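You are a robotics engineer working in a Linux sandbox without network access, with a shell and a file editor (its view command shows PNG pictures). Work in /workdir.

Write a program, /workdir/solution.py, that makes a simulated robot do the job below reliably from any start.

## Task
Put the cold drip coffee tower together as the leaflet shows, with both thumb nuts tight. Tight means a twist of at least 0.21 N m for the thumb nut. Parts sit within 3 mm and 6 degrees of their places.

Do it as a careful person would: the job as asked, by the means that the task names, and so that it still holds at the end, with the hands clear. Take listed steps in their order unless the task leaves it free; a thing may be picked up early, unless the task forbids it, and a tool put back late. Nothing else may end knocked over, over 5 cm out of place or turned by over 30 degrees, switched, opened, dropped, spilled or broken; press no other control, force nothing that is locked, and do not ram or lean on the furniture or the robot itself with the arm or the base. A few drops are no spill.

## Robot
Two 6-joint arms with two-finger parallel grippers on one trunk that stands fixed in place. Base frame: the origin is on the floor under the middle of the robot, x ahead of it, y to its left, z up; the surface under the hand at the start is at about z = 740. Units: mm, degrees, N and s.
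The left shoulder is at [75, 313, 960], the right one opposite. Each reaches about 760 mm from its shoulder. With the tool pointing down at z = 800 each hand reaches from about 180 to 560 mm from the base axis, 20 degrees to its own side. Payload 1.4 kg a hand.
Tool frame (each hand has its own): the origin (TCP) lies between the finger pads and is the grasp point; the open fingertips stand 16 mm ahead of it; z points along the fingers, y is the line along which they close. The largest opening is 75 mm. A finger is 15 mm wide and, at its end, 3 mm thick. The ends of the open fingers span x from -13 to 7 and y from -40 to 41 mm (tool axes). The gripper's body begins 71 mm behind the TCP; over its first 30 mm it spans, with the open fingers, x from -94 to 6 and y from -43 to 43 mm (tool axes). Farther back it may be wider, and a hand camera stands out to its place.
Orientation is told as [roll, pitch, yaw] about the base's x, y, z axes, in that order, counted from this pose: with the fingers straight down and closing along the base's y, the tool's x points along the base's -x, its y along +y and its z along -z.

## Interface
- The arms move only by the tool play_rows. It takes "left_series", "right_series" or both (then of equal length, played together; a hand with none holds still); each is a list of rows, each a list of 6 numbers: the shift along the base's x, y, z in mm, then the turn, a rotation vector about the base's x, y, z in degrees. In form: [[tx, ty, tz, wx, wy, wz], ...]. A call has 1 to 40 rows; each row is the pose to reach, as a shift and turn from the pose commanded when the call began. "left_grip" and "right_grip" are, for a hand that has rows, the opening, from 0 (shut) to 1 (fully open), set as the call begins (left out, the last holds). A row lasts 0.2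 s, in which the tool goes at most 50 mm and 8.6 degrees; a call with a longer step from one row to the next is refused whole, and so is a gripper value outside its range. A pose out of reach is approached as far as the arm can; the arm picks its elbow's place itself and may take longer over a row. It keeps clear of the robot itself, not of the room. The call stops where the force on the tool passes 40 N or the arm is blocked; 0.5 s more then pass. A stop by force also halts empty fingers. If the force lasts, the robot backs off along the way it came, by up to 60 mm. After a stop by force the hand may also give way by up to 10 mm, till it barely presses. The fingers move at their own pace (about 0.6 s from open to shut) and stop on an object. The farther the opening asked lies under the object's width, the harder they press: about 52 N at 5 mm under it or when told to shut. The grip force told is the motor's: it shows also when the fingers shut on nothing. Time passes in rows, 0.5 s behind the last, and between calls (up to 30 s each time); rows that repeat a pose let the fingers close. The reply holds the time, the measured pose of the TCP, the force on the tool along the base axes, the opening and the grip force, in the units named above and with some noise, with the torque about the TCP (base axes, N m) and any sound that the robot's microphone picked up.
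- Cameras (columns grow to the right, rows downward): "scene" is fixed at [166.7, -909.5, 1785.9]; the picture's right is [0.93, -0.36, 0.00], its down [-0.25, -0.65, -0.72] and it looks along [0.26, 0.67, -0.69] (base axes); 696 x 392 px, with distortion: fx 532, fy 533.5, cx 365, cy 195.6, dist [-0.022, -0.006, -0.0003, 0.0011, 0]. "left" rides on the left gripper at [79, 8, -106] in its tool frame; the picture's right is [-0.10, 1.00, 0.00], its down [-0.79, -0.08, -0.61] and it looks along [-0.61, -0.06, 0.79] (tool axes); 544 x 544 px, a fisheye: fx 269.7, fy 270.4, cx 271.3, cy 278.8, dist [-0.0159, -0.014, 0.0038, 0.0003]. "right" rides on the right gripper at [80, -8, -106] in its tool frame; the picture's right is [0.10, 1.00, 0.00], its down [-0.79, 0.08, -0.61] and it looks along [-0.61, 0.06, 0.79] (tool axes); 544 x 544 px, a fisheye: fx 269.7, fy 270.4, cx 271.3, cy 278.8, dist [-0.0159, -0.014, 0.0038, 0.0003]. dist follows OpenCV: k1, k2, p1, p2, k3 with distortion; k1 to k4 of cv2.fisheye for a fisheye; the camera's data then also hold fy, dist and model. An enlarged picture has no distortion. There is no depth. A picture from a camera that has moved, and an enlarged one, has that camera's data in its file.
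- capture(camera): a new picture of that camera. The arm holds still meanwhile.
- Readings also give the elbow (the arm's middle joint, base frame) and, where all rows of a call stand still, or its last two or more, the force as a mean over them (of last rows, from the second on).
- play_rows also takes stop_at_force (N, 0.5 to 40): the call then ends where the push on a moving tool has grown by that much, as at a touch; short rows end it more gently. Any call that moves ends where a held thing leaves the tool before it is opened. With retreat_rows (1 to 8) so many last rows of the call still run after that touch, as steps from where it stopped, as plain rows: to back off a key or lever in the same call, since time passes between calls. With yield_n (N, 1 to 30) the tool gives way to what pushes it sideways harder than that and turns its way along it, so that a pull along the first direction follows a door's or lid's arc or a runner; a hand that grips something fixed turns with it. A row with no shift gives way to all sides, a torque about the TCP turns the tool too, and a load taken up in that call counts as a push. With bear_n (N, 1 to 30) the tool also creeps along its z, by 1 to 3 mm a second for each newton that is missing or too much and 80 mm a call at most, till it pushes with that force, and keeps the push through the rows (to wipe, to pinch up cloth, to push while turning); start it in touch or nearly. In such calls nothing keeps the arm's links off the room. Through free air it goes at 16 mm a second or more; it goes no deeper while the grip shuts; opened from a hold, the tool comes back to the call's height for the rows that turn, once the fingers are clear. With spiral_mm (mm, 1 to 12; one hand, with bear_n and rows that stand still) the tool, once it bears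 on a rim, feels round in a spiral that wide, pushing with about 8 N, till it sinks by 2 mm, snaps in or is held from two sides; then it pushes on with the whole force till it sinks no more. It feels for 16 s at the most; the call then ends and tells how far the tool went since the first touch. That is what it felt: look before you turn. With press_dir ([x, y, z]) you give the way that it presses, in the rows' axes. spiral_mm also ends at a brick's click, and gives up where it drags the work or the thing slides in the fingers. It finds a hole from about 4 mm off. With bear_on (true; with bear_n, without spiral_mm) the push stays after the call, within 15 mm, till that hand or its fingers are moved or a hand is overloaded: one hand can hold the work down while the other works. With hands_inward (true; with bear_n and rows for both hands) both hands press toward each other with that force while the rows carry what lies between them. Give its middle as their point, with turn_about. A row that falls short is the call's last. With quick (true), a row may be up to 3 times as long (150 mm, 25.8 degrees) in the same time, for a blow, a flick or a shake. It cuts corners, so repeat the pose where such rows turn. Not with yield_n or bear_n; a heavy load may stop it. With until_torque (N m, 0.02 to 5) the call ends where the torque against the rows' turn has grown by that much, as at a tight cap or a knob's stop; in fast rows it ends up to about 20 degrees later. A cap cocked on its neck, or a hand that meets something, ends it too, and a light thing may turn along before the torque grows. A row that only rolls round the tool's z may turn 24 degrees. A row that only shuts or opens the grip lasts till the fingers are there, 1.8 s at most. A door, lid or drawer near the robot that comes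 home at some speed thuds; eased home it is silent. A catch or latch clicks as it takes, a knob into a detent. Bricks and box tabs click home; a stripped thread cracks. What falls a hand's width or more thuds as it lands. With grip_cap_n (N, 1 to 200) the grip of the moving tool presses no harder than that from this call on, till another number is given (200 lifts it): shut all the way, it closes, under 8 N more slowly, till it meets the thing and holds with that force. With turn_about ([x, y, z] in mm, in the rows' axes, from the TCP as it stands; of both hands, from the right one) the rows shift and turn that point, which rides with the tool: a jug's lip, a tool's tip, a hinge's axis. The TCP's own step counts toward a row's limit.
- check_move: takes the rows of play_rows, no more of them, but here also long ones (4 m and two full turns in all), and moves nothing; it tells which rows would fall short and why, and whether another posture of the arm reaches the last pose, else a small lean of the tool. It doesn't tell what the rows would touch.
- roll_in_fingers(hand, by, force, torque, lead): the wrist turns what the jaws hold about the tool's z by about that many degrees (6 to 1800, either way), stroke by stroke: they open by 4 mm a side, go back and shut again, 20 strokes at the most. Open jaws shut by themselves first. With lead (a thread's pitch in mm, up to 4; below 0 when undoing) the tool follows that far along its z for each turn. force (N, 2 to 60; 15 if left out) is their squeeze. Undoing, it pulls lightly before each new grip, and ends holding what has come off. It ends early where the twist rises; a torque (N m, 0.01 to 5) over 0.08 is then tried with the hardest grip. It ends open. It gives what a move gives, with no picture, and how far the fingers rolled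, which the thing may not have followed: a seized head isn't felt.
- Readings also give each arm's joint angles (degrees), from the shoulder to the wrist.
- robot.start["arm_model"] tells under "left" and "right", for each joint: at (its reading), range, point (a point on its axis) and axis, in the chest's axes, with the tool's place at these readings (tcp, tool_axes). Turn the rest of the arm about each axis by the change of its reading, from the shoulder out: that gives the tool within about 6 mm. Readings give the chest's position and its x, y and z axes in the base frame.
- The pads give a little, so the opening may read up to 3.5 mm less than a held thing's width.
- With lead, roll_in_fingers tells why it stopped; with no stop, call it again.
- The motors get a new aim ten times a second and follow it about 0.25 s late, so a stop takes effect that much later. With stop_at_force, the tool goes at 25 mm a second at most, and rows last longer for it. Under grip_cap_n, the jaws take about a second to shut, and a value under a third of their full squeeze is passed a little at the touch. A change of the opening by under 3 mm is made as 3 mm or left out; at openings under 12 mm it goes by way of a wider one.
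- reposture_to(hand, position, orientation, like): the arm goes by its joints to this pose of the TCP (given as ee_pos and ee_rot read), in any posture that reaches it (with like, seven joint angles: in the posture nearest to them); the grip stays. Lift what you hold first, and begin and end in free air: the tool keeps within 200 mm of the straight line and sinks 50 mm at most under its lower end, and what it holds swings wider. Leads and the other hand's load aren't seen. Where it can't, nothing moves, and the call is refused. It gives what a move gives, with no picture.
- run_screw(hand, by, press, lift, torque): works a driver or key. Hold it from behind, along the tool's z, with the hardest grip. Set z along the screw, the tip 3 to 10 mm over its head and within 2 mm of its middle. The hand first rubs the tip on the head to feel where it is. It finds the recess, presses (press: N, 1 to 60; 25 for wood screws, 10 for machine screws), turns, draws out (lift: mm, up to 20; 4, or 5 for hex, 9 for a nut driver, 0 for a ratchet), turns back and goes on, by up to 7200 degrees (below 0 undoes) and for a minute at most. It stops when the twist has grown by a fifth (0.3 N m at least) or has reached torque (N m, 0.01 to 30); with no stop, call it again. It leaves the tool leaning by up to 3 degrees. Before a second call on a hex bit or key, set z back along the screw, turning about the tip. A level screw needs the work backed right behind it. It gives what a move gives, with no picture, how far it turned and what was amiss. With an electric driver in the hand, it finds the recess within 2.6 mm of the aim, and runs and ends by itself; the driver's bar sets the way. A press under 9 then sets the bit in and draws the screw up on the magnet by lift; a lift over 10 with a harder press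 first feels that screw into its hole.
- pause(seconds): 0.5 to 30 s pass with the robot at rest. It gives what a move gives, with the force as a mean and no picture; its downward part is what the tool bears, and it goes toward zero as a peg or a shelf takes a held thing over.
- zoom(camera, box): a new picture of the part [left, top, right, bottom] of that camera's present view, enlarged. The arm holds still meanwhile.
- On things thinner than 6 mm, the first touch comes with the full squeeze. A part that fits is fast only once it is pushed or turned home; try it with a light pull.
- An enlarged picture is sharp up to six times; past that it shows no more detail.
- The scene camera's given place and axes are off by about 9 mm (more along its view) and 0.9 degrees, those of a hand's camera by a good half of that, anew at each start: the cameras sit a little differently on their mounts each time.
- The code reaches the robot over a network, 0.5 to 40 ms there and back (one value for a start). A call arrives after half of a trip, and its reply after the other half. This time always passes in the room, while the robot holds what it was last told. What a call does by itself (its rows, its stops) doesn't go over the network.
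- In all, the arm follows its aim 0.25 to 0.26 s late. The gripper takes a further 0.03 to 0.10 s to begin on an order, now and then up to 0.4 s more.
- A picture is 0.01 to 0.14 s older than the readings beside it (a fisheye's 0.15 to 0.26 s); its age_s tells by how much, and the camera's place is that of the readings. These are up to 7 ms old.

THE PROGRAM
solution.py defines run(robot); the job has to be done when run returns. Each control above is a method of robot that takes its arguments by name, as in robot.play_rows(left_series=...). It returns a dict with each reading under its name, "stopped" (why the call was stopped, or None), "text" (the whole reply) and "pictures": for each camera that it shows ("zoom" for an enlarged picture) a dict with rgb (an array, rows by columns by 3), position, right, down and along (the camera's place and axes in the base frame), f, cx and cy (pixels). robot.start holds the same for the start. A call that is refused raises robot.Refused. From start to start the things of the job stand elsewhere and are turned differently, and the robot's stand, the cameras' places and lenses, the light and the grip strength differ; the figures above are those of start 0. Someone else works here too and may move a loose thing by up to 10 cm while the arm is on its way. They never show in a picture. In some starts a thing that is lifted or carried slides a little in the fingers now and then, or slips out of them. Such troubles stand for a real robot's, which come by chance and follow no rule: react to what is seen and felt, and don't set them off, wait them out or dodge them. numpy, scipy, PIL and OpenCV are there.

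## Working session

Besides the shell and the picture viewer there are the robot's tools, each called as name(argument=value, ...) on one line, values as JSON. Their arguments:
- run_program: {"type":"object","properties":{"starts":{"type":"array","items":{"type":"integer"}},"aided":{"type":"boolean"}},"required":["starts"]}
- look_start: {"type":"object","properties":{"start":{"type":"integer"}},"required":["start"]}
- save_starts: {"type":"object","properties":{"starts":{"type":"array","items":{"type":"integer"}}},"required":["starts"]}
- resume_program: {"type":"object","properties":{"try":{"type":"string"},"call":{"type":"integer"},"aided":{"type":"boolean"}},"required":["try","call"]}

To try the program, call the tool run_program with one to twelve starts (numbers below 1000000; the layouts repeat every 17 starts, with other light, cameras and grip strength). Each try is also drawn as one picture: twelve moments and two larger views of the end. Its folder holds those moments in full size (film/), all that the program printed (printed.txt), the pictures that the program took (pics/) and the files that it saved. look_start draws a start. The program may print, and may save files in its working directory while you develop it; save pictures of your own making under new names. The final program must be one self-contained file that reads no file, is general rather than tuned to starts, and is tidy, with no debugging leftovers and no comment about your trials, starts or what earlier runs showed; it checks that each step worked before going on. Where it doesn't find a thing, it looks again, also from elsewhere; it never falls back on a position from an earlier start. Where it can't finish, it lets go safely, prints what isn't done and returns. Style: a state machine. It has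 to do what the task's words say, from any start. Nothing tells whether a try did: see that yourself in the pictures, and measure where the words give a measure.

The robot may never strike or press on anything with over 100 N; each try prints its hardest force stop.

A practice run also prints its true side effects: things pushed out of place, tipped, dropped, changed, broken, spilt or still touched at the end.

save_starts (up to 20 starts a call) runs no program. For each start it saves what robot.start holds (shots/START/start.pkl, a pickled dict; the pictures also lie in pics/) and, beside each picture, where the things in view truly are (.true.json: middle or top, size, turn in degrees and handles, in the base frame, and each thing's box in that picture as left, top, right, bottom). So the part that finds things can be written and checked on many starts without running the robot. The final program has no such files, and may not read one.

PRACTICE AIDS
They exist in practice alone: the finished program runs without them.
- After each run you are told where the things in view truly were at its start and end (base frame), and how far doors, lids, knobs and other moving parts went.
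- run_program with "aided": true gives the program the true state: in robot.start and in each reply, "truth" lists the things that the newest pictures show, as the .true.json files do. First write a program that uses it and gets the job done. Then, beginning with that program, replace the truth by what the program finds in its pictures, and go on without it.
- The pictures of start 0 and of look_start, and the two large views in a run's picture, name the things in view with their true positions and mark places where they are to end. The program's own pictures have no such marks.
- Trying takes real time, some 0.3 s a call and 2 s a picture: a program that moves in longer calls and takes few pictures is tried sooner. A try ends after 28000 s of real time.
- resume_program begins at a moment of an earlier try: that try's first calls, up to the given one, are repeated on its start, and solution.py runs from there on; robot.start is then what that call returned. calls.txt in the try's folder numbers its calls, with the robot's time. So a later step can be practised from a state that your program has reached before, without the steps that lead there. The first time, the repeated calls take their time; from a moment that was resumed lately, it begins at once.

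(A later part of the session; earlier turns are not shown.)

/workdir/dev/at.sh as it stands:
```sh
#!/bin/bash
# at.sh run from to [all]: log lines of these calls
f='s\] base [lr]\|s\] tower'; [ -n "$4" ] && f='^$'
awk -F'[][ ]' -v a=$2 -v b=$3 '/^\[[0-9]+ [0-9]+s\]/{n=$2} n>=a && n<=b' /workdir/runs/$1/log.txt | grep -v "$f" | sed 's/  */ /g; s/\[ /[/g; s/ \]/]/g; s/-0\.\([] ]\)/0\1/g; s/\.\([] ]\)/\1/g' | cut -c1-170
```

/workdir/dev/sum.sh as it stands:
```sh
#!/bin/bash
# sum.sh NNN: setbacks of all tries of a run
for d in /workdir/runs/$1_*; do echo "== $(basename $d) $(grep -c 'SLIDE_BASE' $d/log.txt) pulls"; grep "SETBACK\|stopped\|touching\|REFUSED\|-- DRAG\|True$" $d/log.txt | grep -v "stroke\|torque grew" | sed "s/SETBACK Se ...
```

```bash
cd /workdir && bash dev/sum.sh 040
```

```text
== 040_start35 2 pulls
[117 34s] move thumb nut 15.98 [435. -132.5 757.1] 1.92 to [400. -399. 740.] 0.0 True
[842 649s] -- DRAG
== 040_start45 2 pulls
== 040_start48 3 pulls
[117 33s] move thumb nut 16.45 [416.3 8.7 757.] 1.59 to [409. 234. 740.] 0.0 True
[186 156s] stopped play_rows stopped in row 31 (left hand): the held thing left the tool; the commanded pose is now the measured o
[186 156s] 'the left hand was stopped') 
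[820 698s] -- DRAG
[830 711s] touching [-7.4 -2.9 -10.4 -0.9 2.1 -0.1] [-0.9 0.4 -1.8 -0.1 0.3 0.1]
== 040_start49 2 pulls
[115 34s] move thumb nut 16.27 [379.6 -106.1 752.1] 27.66 to [292. -270. 740.] 0.0 True
== 040_start50 7 pulls
[124 74s] 'the base is not where it was') 
[220 190s] 'the carafe is not where it was') 
[242 199s] move carafe 44.85 [437.6 -138.3 792.9] 140.17 to [496. 3. 768.1] 90.0 True
[267 260s] move carafe 23.68 [496. 36. 768.1] 90.0 to [496. 36. 740.] 0.0 True
[273 296s] 'the carafe is not where it was') 
[296 308s] move carafe 28.42 [494.8 40.3 769.6] 93.48 to [299.4 -274.3 746.7] 15.0 True
[690 659s] 'the shelf is not seated') 
[697 668s] 'the shelf is not where it was') 
[729 703s] 'the fingers have missed the shelf') 
[768 738s] 'the fingers have missed the shelf') 
[813 776s] 'the tower is not where it was') 
[820 786s] 'the shelf has slipped out of the fingers') 
[956 881s] 'the fingers have missed the rod') 
[988 919s] touching [3.9 6.5 8.9 1.5 -1.8 0.6] [4.1 6.6 8.7 1.5 -1.8 0.6]
[990 923s] 'the fingers have missed the rod') 
[1021 960s] 'the right hand is held back') 
[1060 1014s] 'the fingers have missed the rod') 
== 040_start59 7 pulls
[678 627s] move filter cup 28.52 [340.5 -328.6 768.2] 70.48 to [495. -108. 756.9] 70.0 True
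[1132 925s] -- DRAG
[1141 938s] touching [-6.6 4.6 -9. 0.9 2.1 -0.] [-1.5 0.2 -2.4 -0. 0.5 -0.2]
[1525 1432s] move thumb nut 23.07 [577.5 -331.6 757.2] 0.94 to [454. -99. 740.] 0.0 True
[1771 1870s] move tank 27.83 [699.9 -372.1 775.2] 64.6 to [277. -235.5 768.] 90.0 True
```

View /workdir/runs/040_start50/film.png

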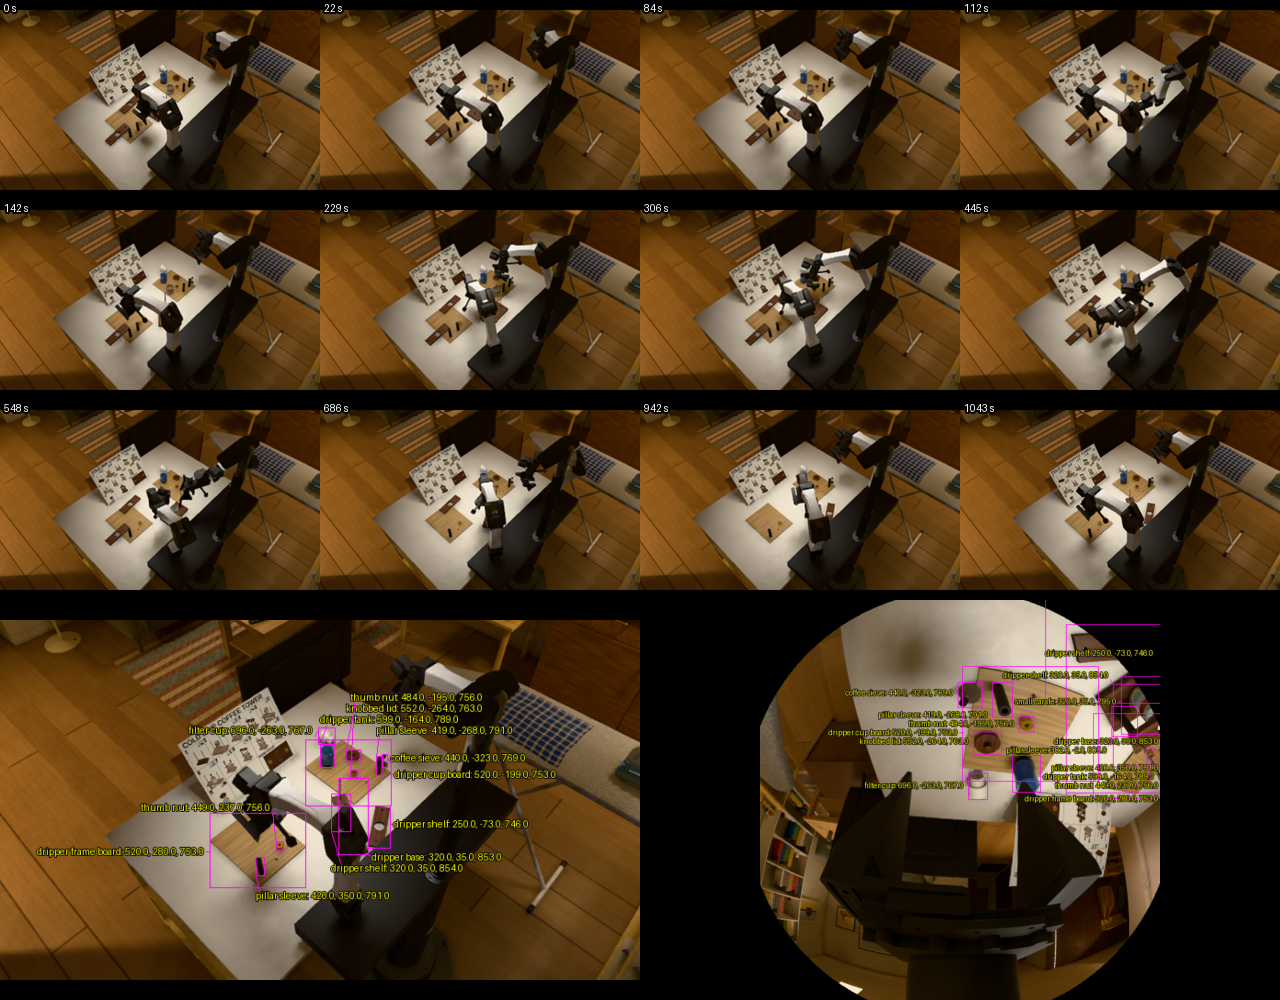

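```bash
cd /workdir && bash dev/at.sh 040_start50 110 330 | cut -c1-220 | head -150
```

```text
[115 37s] search base right 0.68
[118 37s] boards [512.9 281.2 90.1] [514.5 -199.6 90]
[118 37s] found carafe 0.48 [484.1 -121.3 781.1] 0.21 179.54
[118 37s] found tank 0.61 [593.4 -164.4 793.1] 0.17 75.1
[118 37s] found shelf 0.84 [619.3 174 754] 0.25 -121.59
[118 37s] found shelf 0.8 [488.4 402.7 754.5] 4.22 93.01
[118 37s] found sleeve 0.83 [412.6 280.7 792.5] 0.09 -88.41
[118 37s] found sleeve 0.78 [414.1 -199.6 791] 0.09 -31.84
[118 37s] found sleeve 0.78 [412.8 350.6 792.8] 0.18 -95.08
[118 37s] found sleeve 0.78 [414.1 -270.1 791] 0.06 -169.41
[118 37s] found lid 0.69 [546.7 -265.5 761.2] 0.37 -61.52
[118 37s] found thumb nut 0.68 [478.2 -196 757.2] 1.39 111.29
[118 37s] found thumb nut 0.67 [442.3 237.7 757.7] 0.9 -115.48
[118 37s] found sieve 0.74 [434.9 -323.5 765.4] 16.44 -88.59
[118 37s] found filter cup 0.59 [694.9 -262.3 768.2] 68.88 10.92
[118 37s] -- CHOOSE
[118 37s] -- SLIDE_BASE
[118 37s] pull right 1 [423.6 45.1 97.2] [362.8 53.3 139.5]
[124 74s] near 0.39 0.68 [4 0.7 -1.1 0.2 -0.1 -1.8]
[124 74s] SETBACK Setback('the base is not where it was') 
[124 74s] -- RECOVER
[125 76s] -- CHOOSE
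[125 76s] -- FIND_BASE
[133 87s] search base left 0.73
[141 94s] search base right 0.69
[146 98s] -- CHOOSE
[146 98s] -- SLIDE_BASE
[146 98s] pull right 1 [423 43.9 97.3] [362.5 52.9 139.2]
[152 104s] near 0.45 0.53 [-0.3 -8.2 1.6 0.9 -1.3 0.5]
[154 108s] gripped 7.6 [1.8 0.5 -0.6 0.4 -0.1 -0.9]
[155 112s] pulled [9.7 -0.5 1.8 0.4 -0.3 -1.7] [3.1 1.2 -0.7]
[156 113s] pulled [2.7 -1.7 2.5 0.4 -0.5 -2.4] [4 1.7 0.6] 7.6
[158 116s] expected [366.1 50.8] 139.16
[163 125s] -- FIND_BASE
[168 129s] search base left 0.8
[176 136s] search base right 0.69
[181 141s] -- CHOOSE
[181 141s] -- SLIDE_BASE
[181 141s] pull left -1 [361.5 56.1 135.8] [324.1 5.3 89.9]
[186 146s] near 0.69 0.5 [3.7 0.4 -0.5 -0.1 -0.1 0.2]
[189 151s] gripped 7.8 [0.7 -1.2 -0.1 0 0 -0.5]
[190 156s] pulled [14.4 11.8 -1.1 0.4 -0.4 4.3] [1.9 2 -0.7]
[191 158s] pulled [1.2 1.1 -0.2 0.7 -0.9 4.4] [1.9 1.4 0.5] 7.8
[193 160s] expected [326.3 7.6] 89.93
[198 169s] -- FIND_BASE
[203 173s] search base left 0.67
[211 181s] search base right 0.64
[216 186s] -- CHOOSE
[216 186s] -- TAKE
[216 186s] move carafe 5.76 [484.1 -121.3 781.1] 0.21 to [319.3 11.1 762] 0.0 False
[220 190s] take carafe right pitch 10.0 0.24 1.0 [4.4 -15.7 2.9 2.1 -0.3 -7.2] [23.9 48.3 75.1 44.8 1.2 4.5]
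[220 190s] SETBACK Setback('the carafe is not where it was') 
[220 190s] -- RECOVER
[221 191s] -- CHOOSE
[221 191s] -- SEARCH
[242 199s] found carafe 0.37 [437.6 -138.3 792.9] 140.17 71.57
[242 199s] -- CHOOSE
[242 199s] -- TAKE
[242 199s] move carafe 44.85 [437.6 -138.3 792.9] 140.17 to [496 3 768.1] 90.0 True
[248 235s] take carafe right pitch 135.0 0.46 1.0 [2.2 -5.2 10 -12 3.6 -6.9] [33.8 40.2 93.6 40.3 12.6 -47.6]
[251 240s] arrived [1 0.3 1.4 0.2 0.1 0]
[252 242s] gripped 56.9 [0.6 -0.7 1.7 -0.2 0.2 0.1]
[253 244s] -- SET_DOWN
[258 247s] held [0.59] [0.63] [-2.6 17.4 -0.2 2.6 0.4] [0 0 0] 56.2
[264 256s] set down [6.3 4.4 1] [-6.6 -3.7 -9.7 -1.6 1.5 -0.6]
[267 260s] -- CHOOSE
[267 260s] -- TAKE
[267 260s] move carafe 23.68 [496 36 768.1] 90.0 to [496 36 740] 0.0 True
[273 296s] take carafe left pitch 60.0 0.4 1.0 [-2.8 -3.5 0.9 0.4 -6.5 4.6] [-15.7 55.6 82.5 32.2 30 -109.7]
[273 296s] SETBACK Setback('the carafe is not where it was') 
[273 296s] -- RECOVER
[274 298s] -- CHOOSE
[274 298s] -- SEARCH
[296 308s] found carafe 0.55 [494.8 40.3 769.6] 93.48 -83.38
[296 308s] -- CHOOSE
[296 308s] -- TAKE
[296 308s] move carafe 28.42 [494.8 40.3 769.6] 93.48 to [299.4 -274.3 746.7] 15.0 True
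[300 340s] take carafe right pitch 45.0 0.64 1.0 [5.9 -8.3 -5.5 -2.6 0.5 -1.6] [31.5 50.6 89.7 2.3 -36.9 -55.1]
[306 347s] arrived [-0.8 1.2 0.3 0.1 0 0]
[307 349s] gripped 54.8 [0.5 0.4 0.4 0.1 -0.1 -0.1]
[308 351s] -- SET_DOWN
[313 357s] held [0.4] [0.97] [-0.2 1.3 -5.1 0 2.1] [0 0 0] 54.6
[319 365s] set down [-0.1 2.4 6.9] [-0.6 -1.4 -15.2 -1.5 -0.6 1.2]
[322 370s] -- CHOOSE
[322 370s] -- SEARCH
```

```bash
cd /workdir && cat src/90_job*
```

```text
# ----------------------------------------------------------------------------------------------
# The job, as a state machine.
# ----------------------------------------------------------------------------------------------

# The leaflet's order. A part sits at (+-x, 0, z) on the last one of its support's shape, and has
# to be let down from `entry` over that place.
Step = namedtuple("Step", "shape support x z entry")
STEPS = [
    Step(CARAFE, BASE, 0, PLATE, 7.4),
    *[Step(SLEEVE, BASE, ROD_X, PLATE, 204)] * 2,
    Step(SHELF, BASE, 0, 108, 118),
    Step(CUP, SHELF, 0, -10, SPIGOT),
    Step(SIEVE, CUP, 0, 26, 30),
    *[Step(SLEEVE, BASE, ROD_X, 120, 106)] * 2,
    Step(SHELF, BASE, 0, 206, 20),
    *[Step(NUT, BASE, ROD_X, 218, 8)] * 2,
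    Step(TANK, SHELF, 0, -10, SPIGOT),
    Step(LID, TANK, 0, 77, 5),
]

# Where a hand looks from: x, y, z, course and pitch.
OVER_MIDDLE, BESIDE_TOWER = (345, 110, 1020, -15, 20), (290, 150, 1040, -35, 30)
OVER_TABLE = [OVER_MIDDLE, (480, 170, 1010, 20, 20), (470, 450, 1000, -20, 20), PARKING]
MOST_SETBACKS, MOST_MOVES, MOST_SEARCHES, MOST_PULLS, MOST_STROKES = 10, 12, 4, 7, 45


class State(Enum):
    SURVEY = auto()
    CHOOSE = auto()
    FIND_BASE = auto()
    SEARCH = auto()
    SLIDE_BASE = auto()
    DRAG = auto()
    TAKE = auto()
    SET_DOWN = auto()
    LINE_UP = auto()
    INSERT = auto()
    START_NUT = auto()
    RUN_NUT_DOWN = auto()
    TIGHTEN_NUT = auto()
    CHECK = auto()
    RECOVER = auto()
    GIVE_UP = auto()
    FINISH = auto()
    END = auto()


class Job:
    """Each state is a method of the same name, which gives the next state."""

    def __init__(self, robot):
        self.robot, self.arms = robot, [Arm(robot, "left"), Arm(robot, "right")]
        self.room = Room(self.arms)
        self.eyes, self.planner = Eyes(self.room), Planner(self.room)
        self.hands = Hands(self.room, self.eyes)
        self.mover, self.turner = BaseMover(self.room, self.hands), NutTurner(self.room, self.hands)
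        self.state, self.trouble, self.tower, self.pulls = State.SURVEY, None, [self.room.base], 0
        self.begin_step()

    def begin_step(self):
        self.thing = self.move = self.offset = self.place = None
        self.watchers, self.on_seat, self.resisted, self.tight = [], False, False, False
        self.setbacks = self.moves = self.searches = self.line_ups = self.insertions = self.strokes = 0

    def run(self):
        while self.state is not State.END:
            log('--', self.state.name)
            checkpoint(self)
            try:
                self.state = getattr(self, self.state.name.lower())()
            except (Setback, self.robot.Refused, np.linalg.LinAlgError, ValueError) as trouble:
                log('SETBACK', repr(trouble), traceback.format_exc() if not isinstance(trouble, Setback) else '')
                self.trouble, self.setbacks = trouble, self.setbacks + 1
                self.state = {State.GIVE_UP: State.FINISH, State.FINISH: State.END}.get(
                    self.state, State.RECOVER if self.setbacks <= MOST_SETBACKS else State.GIVE_UP)
        for step in STEPS[len(self.tower) - 1:]:
            print(f"Not done: {step.shape.name} ({self.trouble})")

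    @property
    def step(self):
        return STEPS[len(self.tower) - 1]

    @property
    def support(self):
        return [thing for thing in self.tower if thing.shape is self.step.support][-1]

    @property
    def seat(self):
        return self.support.pose @ shift(self.offset)

    def goals(self):
        """The free places of this step."""
        step, goals = self.step, []
        for x in sorted({step.x, -step.x}):
            goal = Goal(self.support.pose @ shift(x, 0, step.z), step.entry + 22)
            if step.shape is NUT:
                nearest = min(self.arms, key=lambda arm: norm(arm.stand - goal.pose[:3, 3]))
                goal = goal._replace(arms=[nearest], grips=GRIPS[NUT][:3])
            if all(norm(thing.pose[:3, 3] - goal.pose[:3, 3]) > 20 for thing in self.tower
                   if thing.shape is step.shape):
                goals.append(goal)
        return goals

    # Looking

    def survey(self):
        """Looks over the whole table. The base also tells how the arms' readings err."""
        eyes, views, first_time = self.eyes, [], self.room.base.pose is None
        for arm in self.arms if first_time else []:
            self.hands.go(arm, pose(facing(0, 20), arm.tool[:3, 3] * [1, 1, 0] + [10, 0, 1025]))
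        for arm in self.arms:
            points = grid(spaced(290, 790, 20), spaced(60, 560, 20) * arm.side, [750, 800])
            sighted = not first_time
            for place in OVER_TABLE:
                if not arm.held and self.hands.visit(arm, stance(arm, *place)):
                    views.append(eyes.view_of_table(arm, points))
                    if first_time and place is OVER_MIDDLE:
                        eyes.sight_fingers(views[-1])
                    if not sighted or (first_time and place is PARKING):
                        sighted = eyes.search_base(views[-1])
        if eyes.base.lost:
            raise Setback("the base is not to be seen")
        eyes.search(views)
        return State.CHOOSE

    def find_base(self):
        hands = self.hands
        for arm in self.arms:
            hands.back_off(arm, hands.over_tower(arm, arm.tool))
        for arm in sorted(self.arms, key=lambda arm: -arm.side * arm.tool[1, 3]):
            hands.park(arm)
        for arm in self.arms:
            for place in [BESIDE_TOWER, PARKING, *OVER_TABLE[:2]][:1 if arm.held else None]:
                if (hands.visit(arm, hands.over_tower(arm, stance(arm, *place)))
                        and self.eyes.search_base(View(arm))):
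                    break
            hands.park(arm)
        if self.room.base.lost:
            raise Setback("the base is not to be seen")
        return State.CHOOSE

    def misses_something(self):
        """The boards matter only while the base may still have to be slid past them."""
        return (any(thing.lost for thing in self.room.things)
                or (len(self.room.boards) < BOARDS and len(self.tower) == 1))

    def search(self):
        """Looks for lost things: where they were last, then all over, then part by part."""
        self.searches += 1
        last_seen = [thing.middle for thing in self.room.things if thing.lost and thing.pose is not None]
        if self.searches % 2 and last_seen:
            regions = [(centre, 130 + 20 * self.searches) for centre in last_seen]
        elif self.searches == 2 and last_seen:
            return State.SURVEY
        else:
            regions = [(centre, 170) for centre in grid([600, 360], [-330, 0, 330], [TABLE])]
        for centre, radius in regions:
            centre = np.r_[centre[:2], TABLE + 20]
            views = self.hands.views_around(centre, radius - 30)
            if views:
                self.eyes.search(views, (centre, radius + 30))
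            if not self.misses_something():
                self.searches = 0
                break
        return State.CHOOSE

    # Deciding

    def choose(self):
        room = self.room
        if len(self.tower) > len(STEPS):
            return State.FINISH
        if room.base.lost:
            return State.SURVEY if room.base.pose is None else State.FIND_BASE
        if any(arm.held for arm in self.arms):
            return self.choose_for_held()
        if self.on_seat:
            return State.CHECK
        if self.misses_something() and self.searches < 2:
            return State.SEARCH
        leeway = (1 + self.pulls / 8) * (1 if len(self.tower) == 1 else 2.5)
        if (off_work_place(self.eyes.calibration.stations[-1]) > leeway and self.pulls < MOST_PULLS
                and all(thing.shape is not SHELF for thing in self.tower)):
            found = self.moves < 4 and self.planner.aside(self.mover.in_the_way(), self.mover.lane())
            return self.begin_move(*found) if found else State.SLIDE_BASE
        things = [thing for thing in room.loose(self.step.shape) if not thing.lost]
        if not things and self.searches < MOST_SEARCHES:
            return State.SEARCH
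        found = self.next_move(things)
        if found:
            return self.begin_move(*found)
        if things and self.setbacks < 2:
            things[0].lost = True
            raise Setback(f"no grip on the {self.step.shape.name} is free")
        self.trouble = "it is out of reach" if things else "it is not to be found"
        return State.GIVE_UP

    def next_move(self, things):
        """A thing and a move that get this step further. The thing last handled comes first."""
        goals, planner = self.goals(), self.planner
        for some in ([thing for thing in things if thing is self.thing], things):
            for plan in (planner.straight_or_drag, planner.by_rests):
                moves = [(thing, move) for thing in some for move in [plan(thing, goals)] if move]
                if moves:
                    return min(moves, key=lambda pair: pair[1].cost)
        return next(filter(None, map(planner.make_room, things)), None)

    def begin_move(self, thing, move):
        self.thing, self.move, self.moves = thing, move, self.moves + 1
        if self.moves > MOST_MOVES:
            self.trouble = "it does not get to its place"
            return State.GIVE_UP
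        return State.DRAG if move.grip.opening == move.grip.width else State.TAKE

    def choose_for_held(self):
        """After a setback: another go at the thing's place, or else back to the table."""
        arm, planner = self.move.arm, self.planner
        move = None
        if self.move.goal.then is None and self.line_ups < 3:
            move = planner.carry_on(arm, self.goals())
        move = move or planner.put_away(arm)
        if move is None:
            self.trouble = "there is no place to set it down"
            return State.GIVE_UP
        self.move = move
        return State.LINE_UP if move.goal.then is None else State.SET_DOWN

    # Moving things

    def slide_base(self):
        self.pulls += 1
        self.mover.pull()
        return State.FIND_BASE

    def drag(self):
        log('drag', self.thing.middle, self.move.grip.name, self.move.goal.pose[:3, 3])
        self.thing.failed_grips = []
        self.hands.drag(self.thing, self.move)
        return State.CHOOSE

    def take(self):
        thing, move, self.line_ups = self.thing, self.move, 0
        log('move', thing.shape.name, move.cost, thing.middle, thing.tilt, 'to', move.goal.pose[:3, 3],
            angle_between(move.goal.pose[:3, 2], UP), move.goal.then is not None)
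        over = apply(inverse(move.goal.pose), thing.pose[:3, 3])
        entered = move.goal.then is None and norm(over[:2]) < 3.5 and -3 < over[2] < self.step.entry - 1
        thing.failed_grips.append((move.arm, move.grip.name))
        self.hands.take(thing, move, 0 if entered else 42)
        thing.failed_grips.pop()
        if move.goal.then is not None:
            return State.SET_DOWN
        if entered:
            self.offset, self.place = apply(inverse(self.support.pose), move.goal.pose[:3, 3]), move.goal.pose
            return State.INSERT
        return State.LINE_UP

    def set_down(self):
        thing, move = self.thing, self.move
        self.hands.set_down(move.arm, move.put @ inverse(move.grip.pose))
        thing.pose, thing.failed_grips = move.goal.then, []
        thing.lost = not np.allclose(move.goal.then, move.goal.pose)
        return State.CHOOSE

    def line_up(self):
        thing, move, hands, arm = self.thing, self.move, self.hands, self.move.arm
        self.line_ups += 1
        self.offset = apply(inverse(self.support.pose), move.goal.pose[:3, 3]).round(1)
        tools = [move.put @ inverse(move.grip.pose) @ inverse(thing.in_hand)]
        if thing.shape is NUT:
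            tools = some_of(self.turner.stroke_from(arm, tools[0], self.seat[:3, 3])[1:]) or tools
        ready, tools = raised(tools[0], move.goal.lift), tools + [raised(tools[0], move.goal.lift / 2)]
        above = hands.over_tower(arm, ready)
        if above[2, 3] > ready[2, 3] + 15 and joint_room(arm.solve(above)) > 2:
            hands.go(arm, above, then=tools)
            self.eyes.view_of_tower(arm)
        hands.go(arm, ready, then=tools)
        self.watchers = hands.watch_work(arm, arm.tool @ thing.in_hand, [thing, self.room.base, self.support])
        self.place = hands.line_up(arm, self.watchers, self.support, self.offset, self.step.entry + 6)
        return State.START_NUT if thing.shape is NUT else State.INSERT

    def insert(self):
        arm, hands, entry = self.move.arm, self.hands, self.step.entry
        self.on_seat = True
        arrived = hands.lower(arm, self.place, entry, min(3 + 12 * self.insertions, 45))
        self.insertions += 1
        if not arrived and entry - hands.height_over(arm, self.place)[2] < 14:
            raise Setback(f"the {self.thing.shape.name} does not go in")
        hands.let_go(arm)
        return State.CHECK

    def start_nut(self):
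        self.on_seat, self.resisted, self.tight = True, False, False
        if not self.turner.start(self.move.arm, self.place):
            raise Setback("the thumb nut has not caught the thread")
        return State.CHECK

    def run_nut_down(self):
        arm, seat = self.move.arm, self.place[:3, 3]
        stroke = self.turner.stroke(arm, seat)
        if len(stroke) < 12:
            self.trouble = "the arm cannot turn it there"
            return State.GIVE_UP
        if norm(difference(stroke, arm.tool) * [1, 1, 0.5, 1, 1, 1]).min() > 12:
            self.hands.back_off(arm, raised(arm.tool, 25))
            self.hands.go(arm, raised(stroke[0], 25), NUT_OPENING, some_of(stroke))
            self.watchers = self.hands.watch_work(arm, self.seat, [self.thing, self.room.base])
        for _ in range(3):
            self.strokes += 1
            if self.strokes > MOST_STROKES:
                self.trouble = "it does not screw down"
                return State.GIVE_UP
            self.resisted = not self.turner.run_down(arm, seat)
            if self.resisted:
                break
        return State.CHECK

    def tighten_nut(self):
        self.tight = self.turner.tighten(self.move.arm, self.place[:3, 3])
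        self.resisted = False
        return State.CHECK

    # Checking

    def check(self):
        """Looks whether the thing that was let go of is on its seat."""
        thing, step, arm, hands = self.thing, self.step, self.move.arm, self.hands
        skip = [thing, self.room.base, self.support]
        if not self.watchers:
            hands.watch(arm, apply(self.seat, thing.shape.skin[::5]), skip)
            self.watchers = hands.watch_work(arm, self.seat, skip)
        views = hands.views_of_tower(self.watchers)
        fit = self.eyes.measure_over(views, thing, self.seat, step.entry)
        off, tilt = apply(inverse(self.seat), fit.pose[:3, 3]), angle_between(fit.pose[:3, 2], UP)
        log('check', thing.shape.name, fit.quality, off, tilt)
        thing.pose, thing.lost = fit.pose, False
        if fit.quality < PLAIN_FIT:
            thing.pose, thing.lost, self.on_seat = self.seat, True, False
            raise Setback(f"the {thing.shape.name} is not on the tower")
        if thing.shape is NUT and not self.tight:
            self.place = arm.tool @ inverse(views[0].tool) @ self.seat
            if self.resisted and off[2] > 2:
                self.turner.alarm = min(self.turner.alarm + 0.03, 0.22)
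            return State.TIGHTEN_NUT if self.resisted and off[2] <= 2 else State.RUN_NUT_DOWN
        if thing.shape is not NUT and (off[2] > 2.3 or tilt > 4 or norm(off[:2]) > 4.5):
            self.on_seat = False
            raise Setback(f"the {thing.shape.name} is not seated")
        thing.pose = nearest_turn(thing.shape, self.seat, thing.pose)
        thing.fitted, thing.in_tower = True, inverse(self.room.base.pose) @ thing.pose
        if thing.shape in (SLEEVE, SHELF):
            self.eyes.frame = self.eyes.frame.joined(thing.shape, self.offset)
        if thing.shape is NUT:
            arm.slide(raised(arm.tool, 25))
        self.tower.append(thing)
        self.begin_step()
        return State.CHOOSE

    # Trouble, and the end

    def recover(self):
        """Brings the hands into the clear, with whatever they still hold."""
        reply = self.robot.pause(seconds=0.5)
        self.watchers = []
        for arm in self.arms:
            arm.read(reply)
            if norm(arm.lag[:3]) > 25:
                arm.slide(arm.tool, 0.5, lag=pushing(0))
            if arm.held and not arm.has_hold:
                thing, arm.squeezing = arm.held, False
                self.hands.forget_held(arm)
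                thing.lost = True
                arm.grip(thing.grip.opening, grip_cap_n=200)
                self.hands.back_off(arm, arm.tool @ shift(thing.grip.retreat))
            elif arm.held and self.on_seat:
                height = self.step.entry + 12 - self.hands.height_over(arm, self.place)[2]
                arm.grip(0 if arm.squeezing else None, grip_cap_n=200)
                self.hands.back_off(arm, raised(arm.tool, max(height, 0)))
                self.on_seat = False
            elif arm.squeezing and not arm.held:
                arm.grip(arm.opening + 22, grip_cap_n=200)
                self.hands.back_off(arm, drawn_back(arm.tool, 28))
            arm.claims = []
        return State.CHOOSE

    def give_up(self):
        """Sets down what is held, or lets go of it where it is supported."""
        for arm in self.arms:
            if arm.held:
                move = None if self.on_seat else self.planner.put_away(arm)
                if move:
                    self.hands.set_down(arm, move.put @ inverse(move.grip.pose))
                else:
                    self.hands.let_go(arm)
        return State.FINISH

    def finish(self):
        for arm in sorted(self.arms, key=lambda arm: -arm.side * arm.tool[1, 3]):
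            if arm.held or arm.squeezing:
                arm.held = None
                arm.grip(arm.opening + 22, grip_cap_n=200)
            self.hands.park(arm)
        return State.END


def run(robot):
    Job(robot).run()
```

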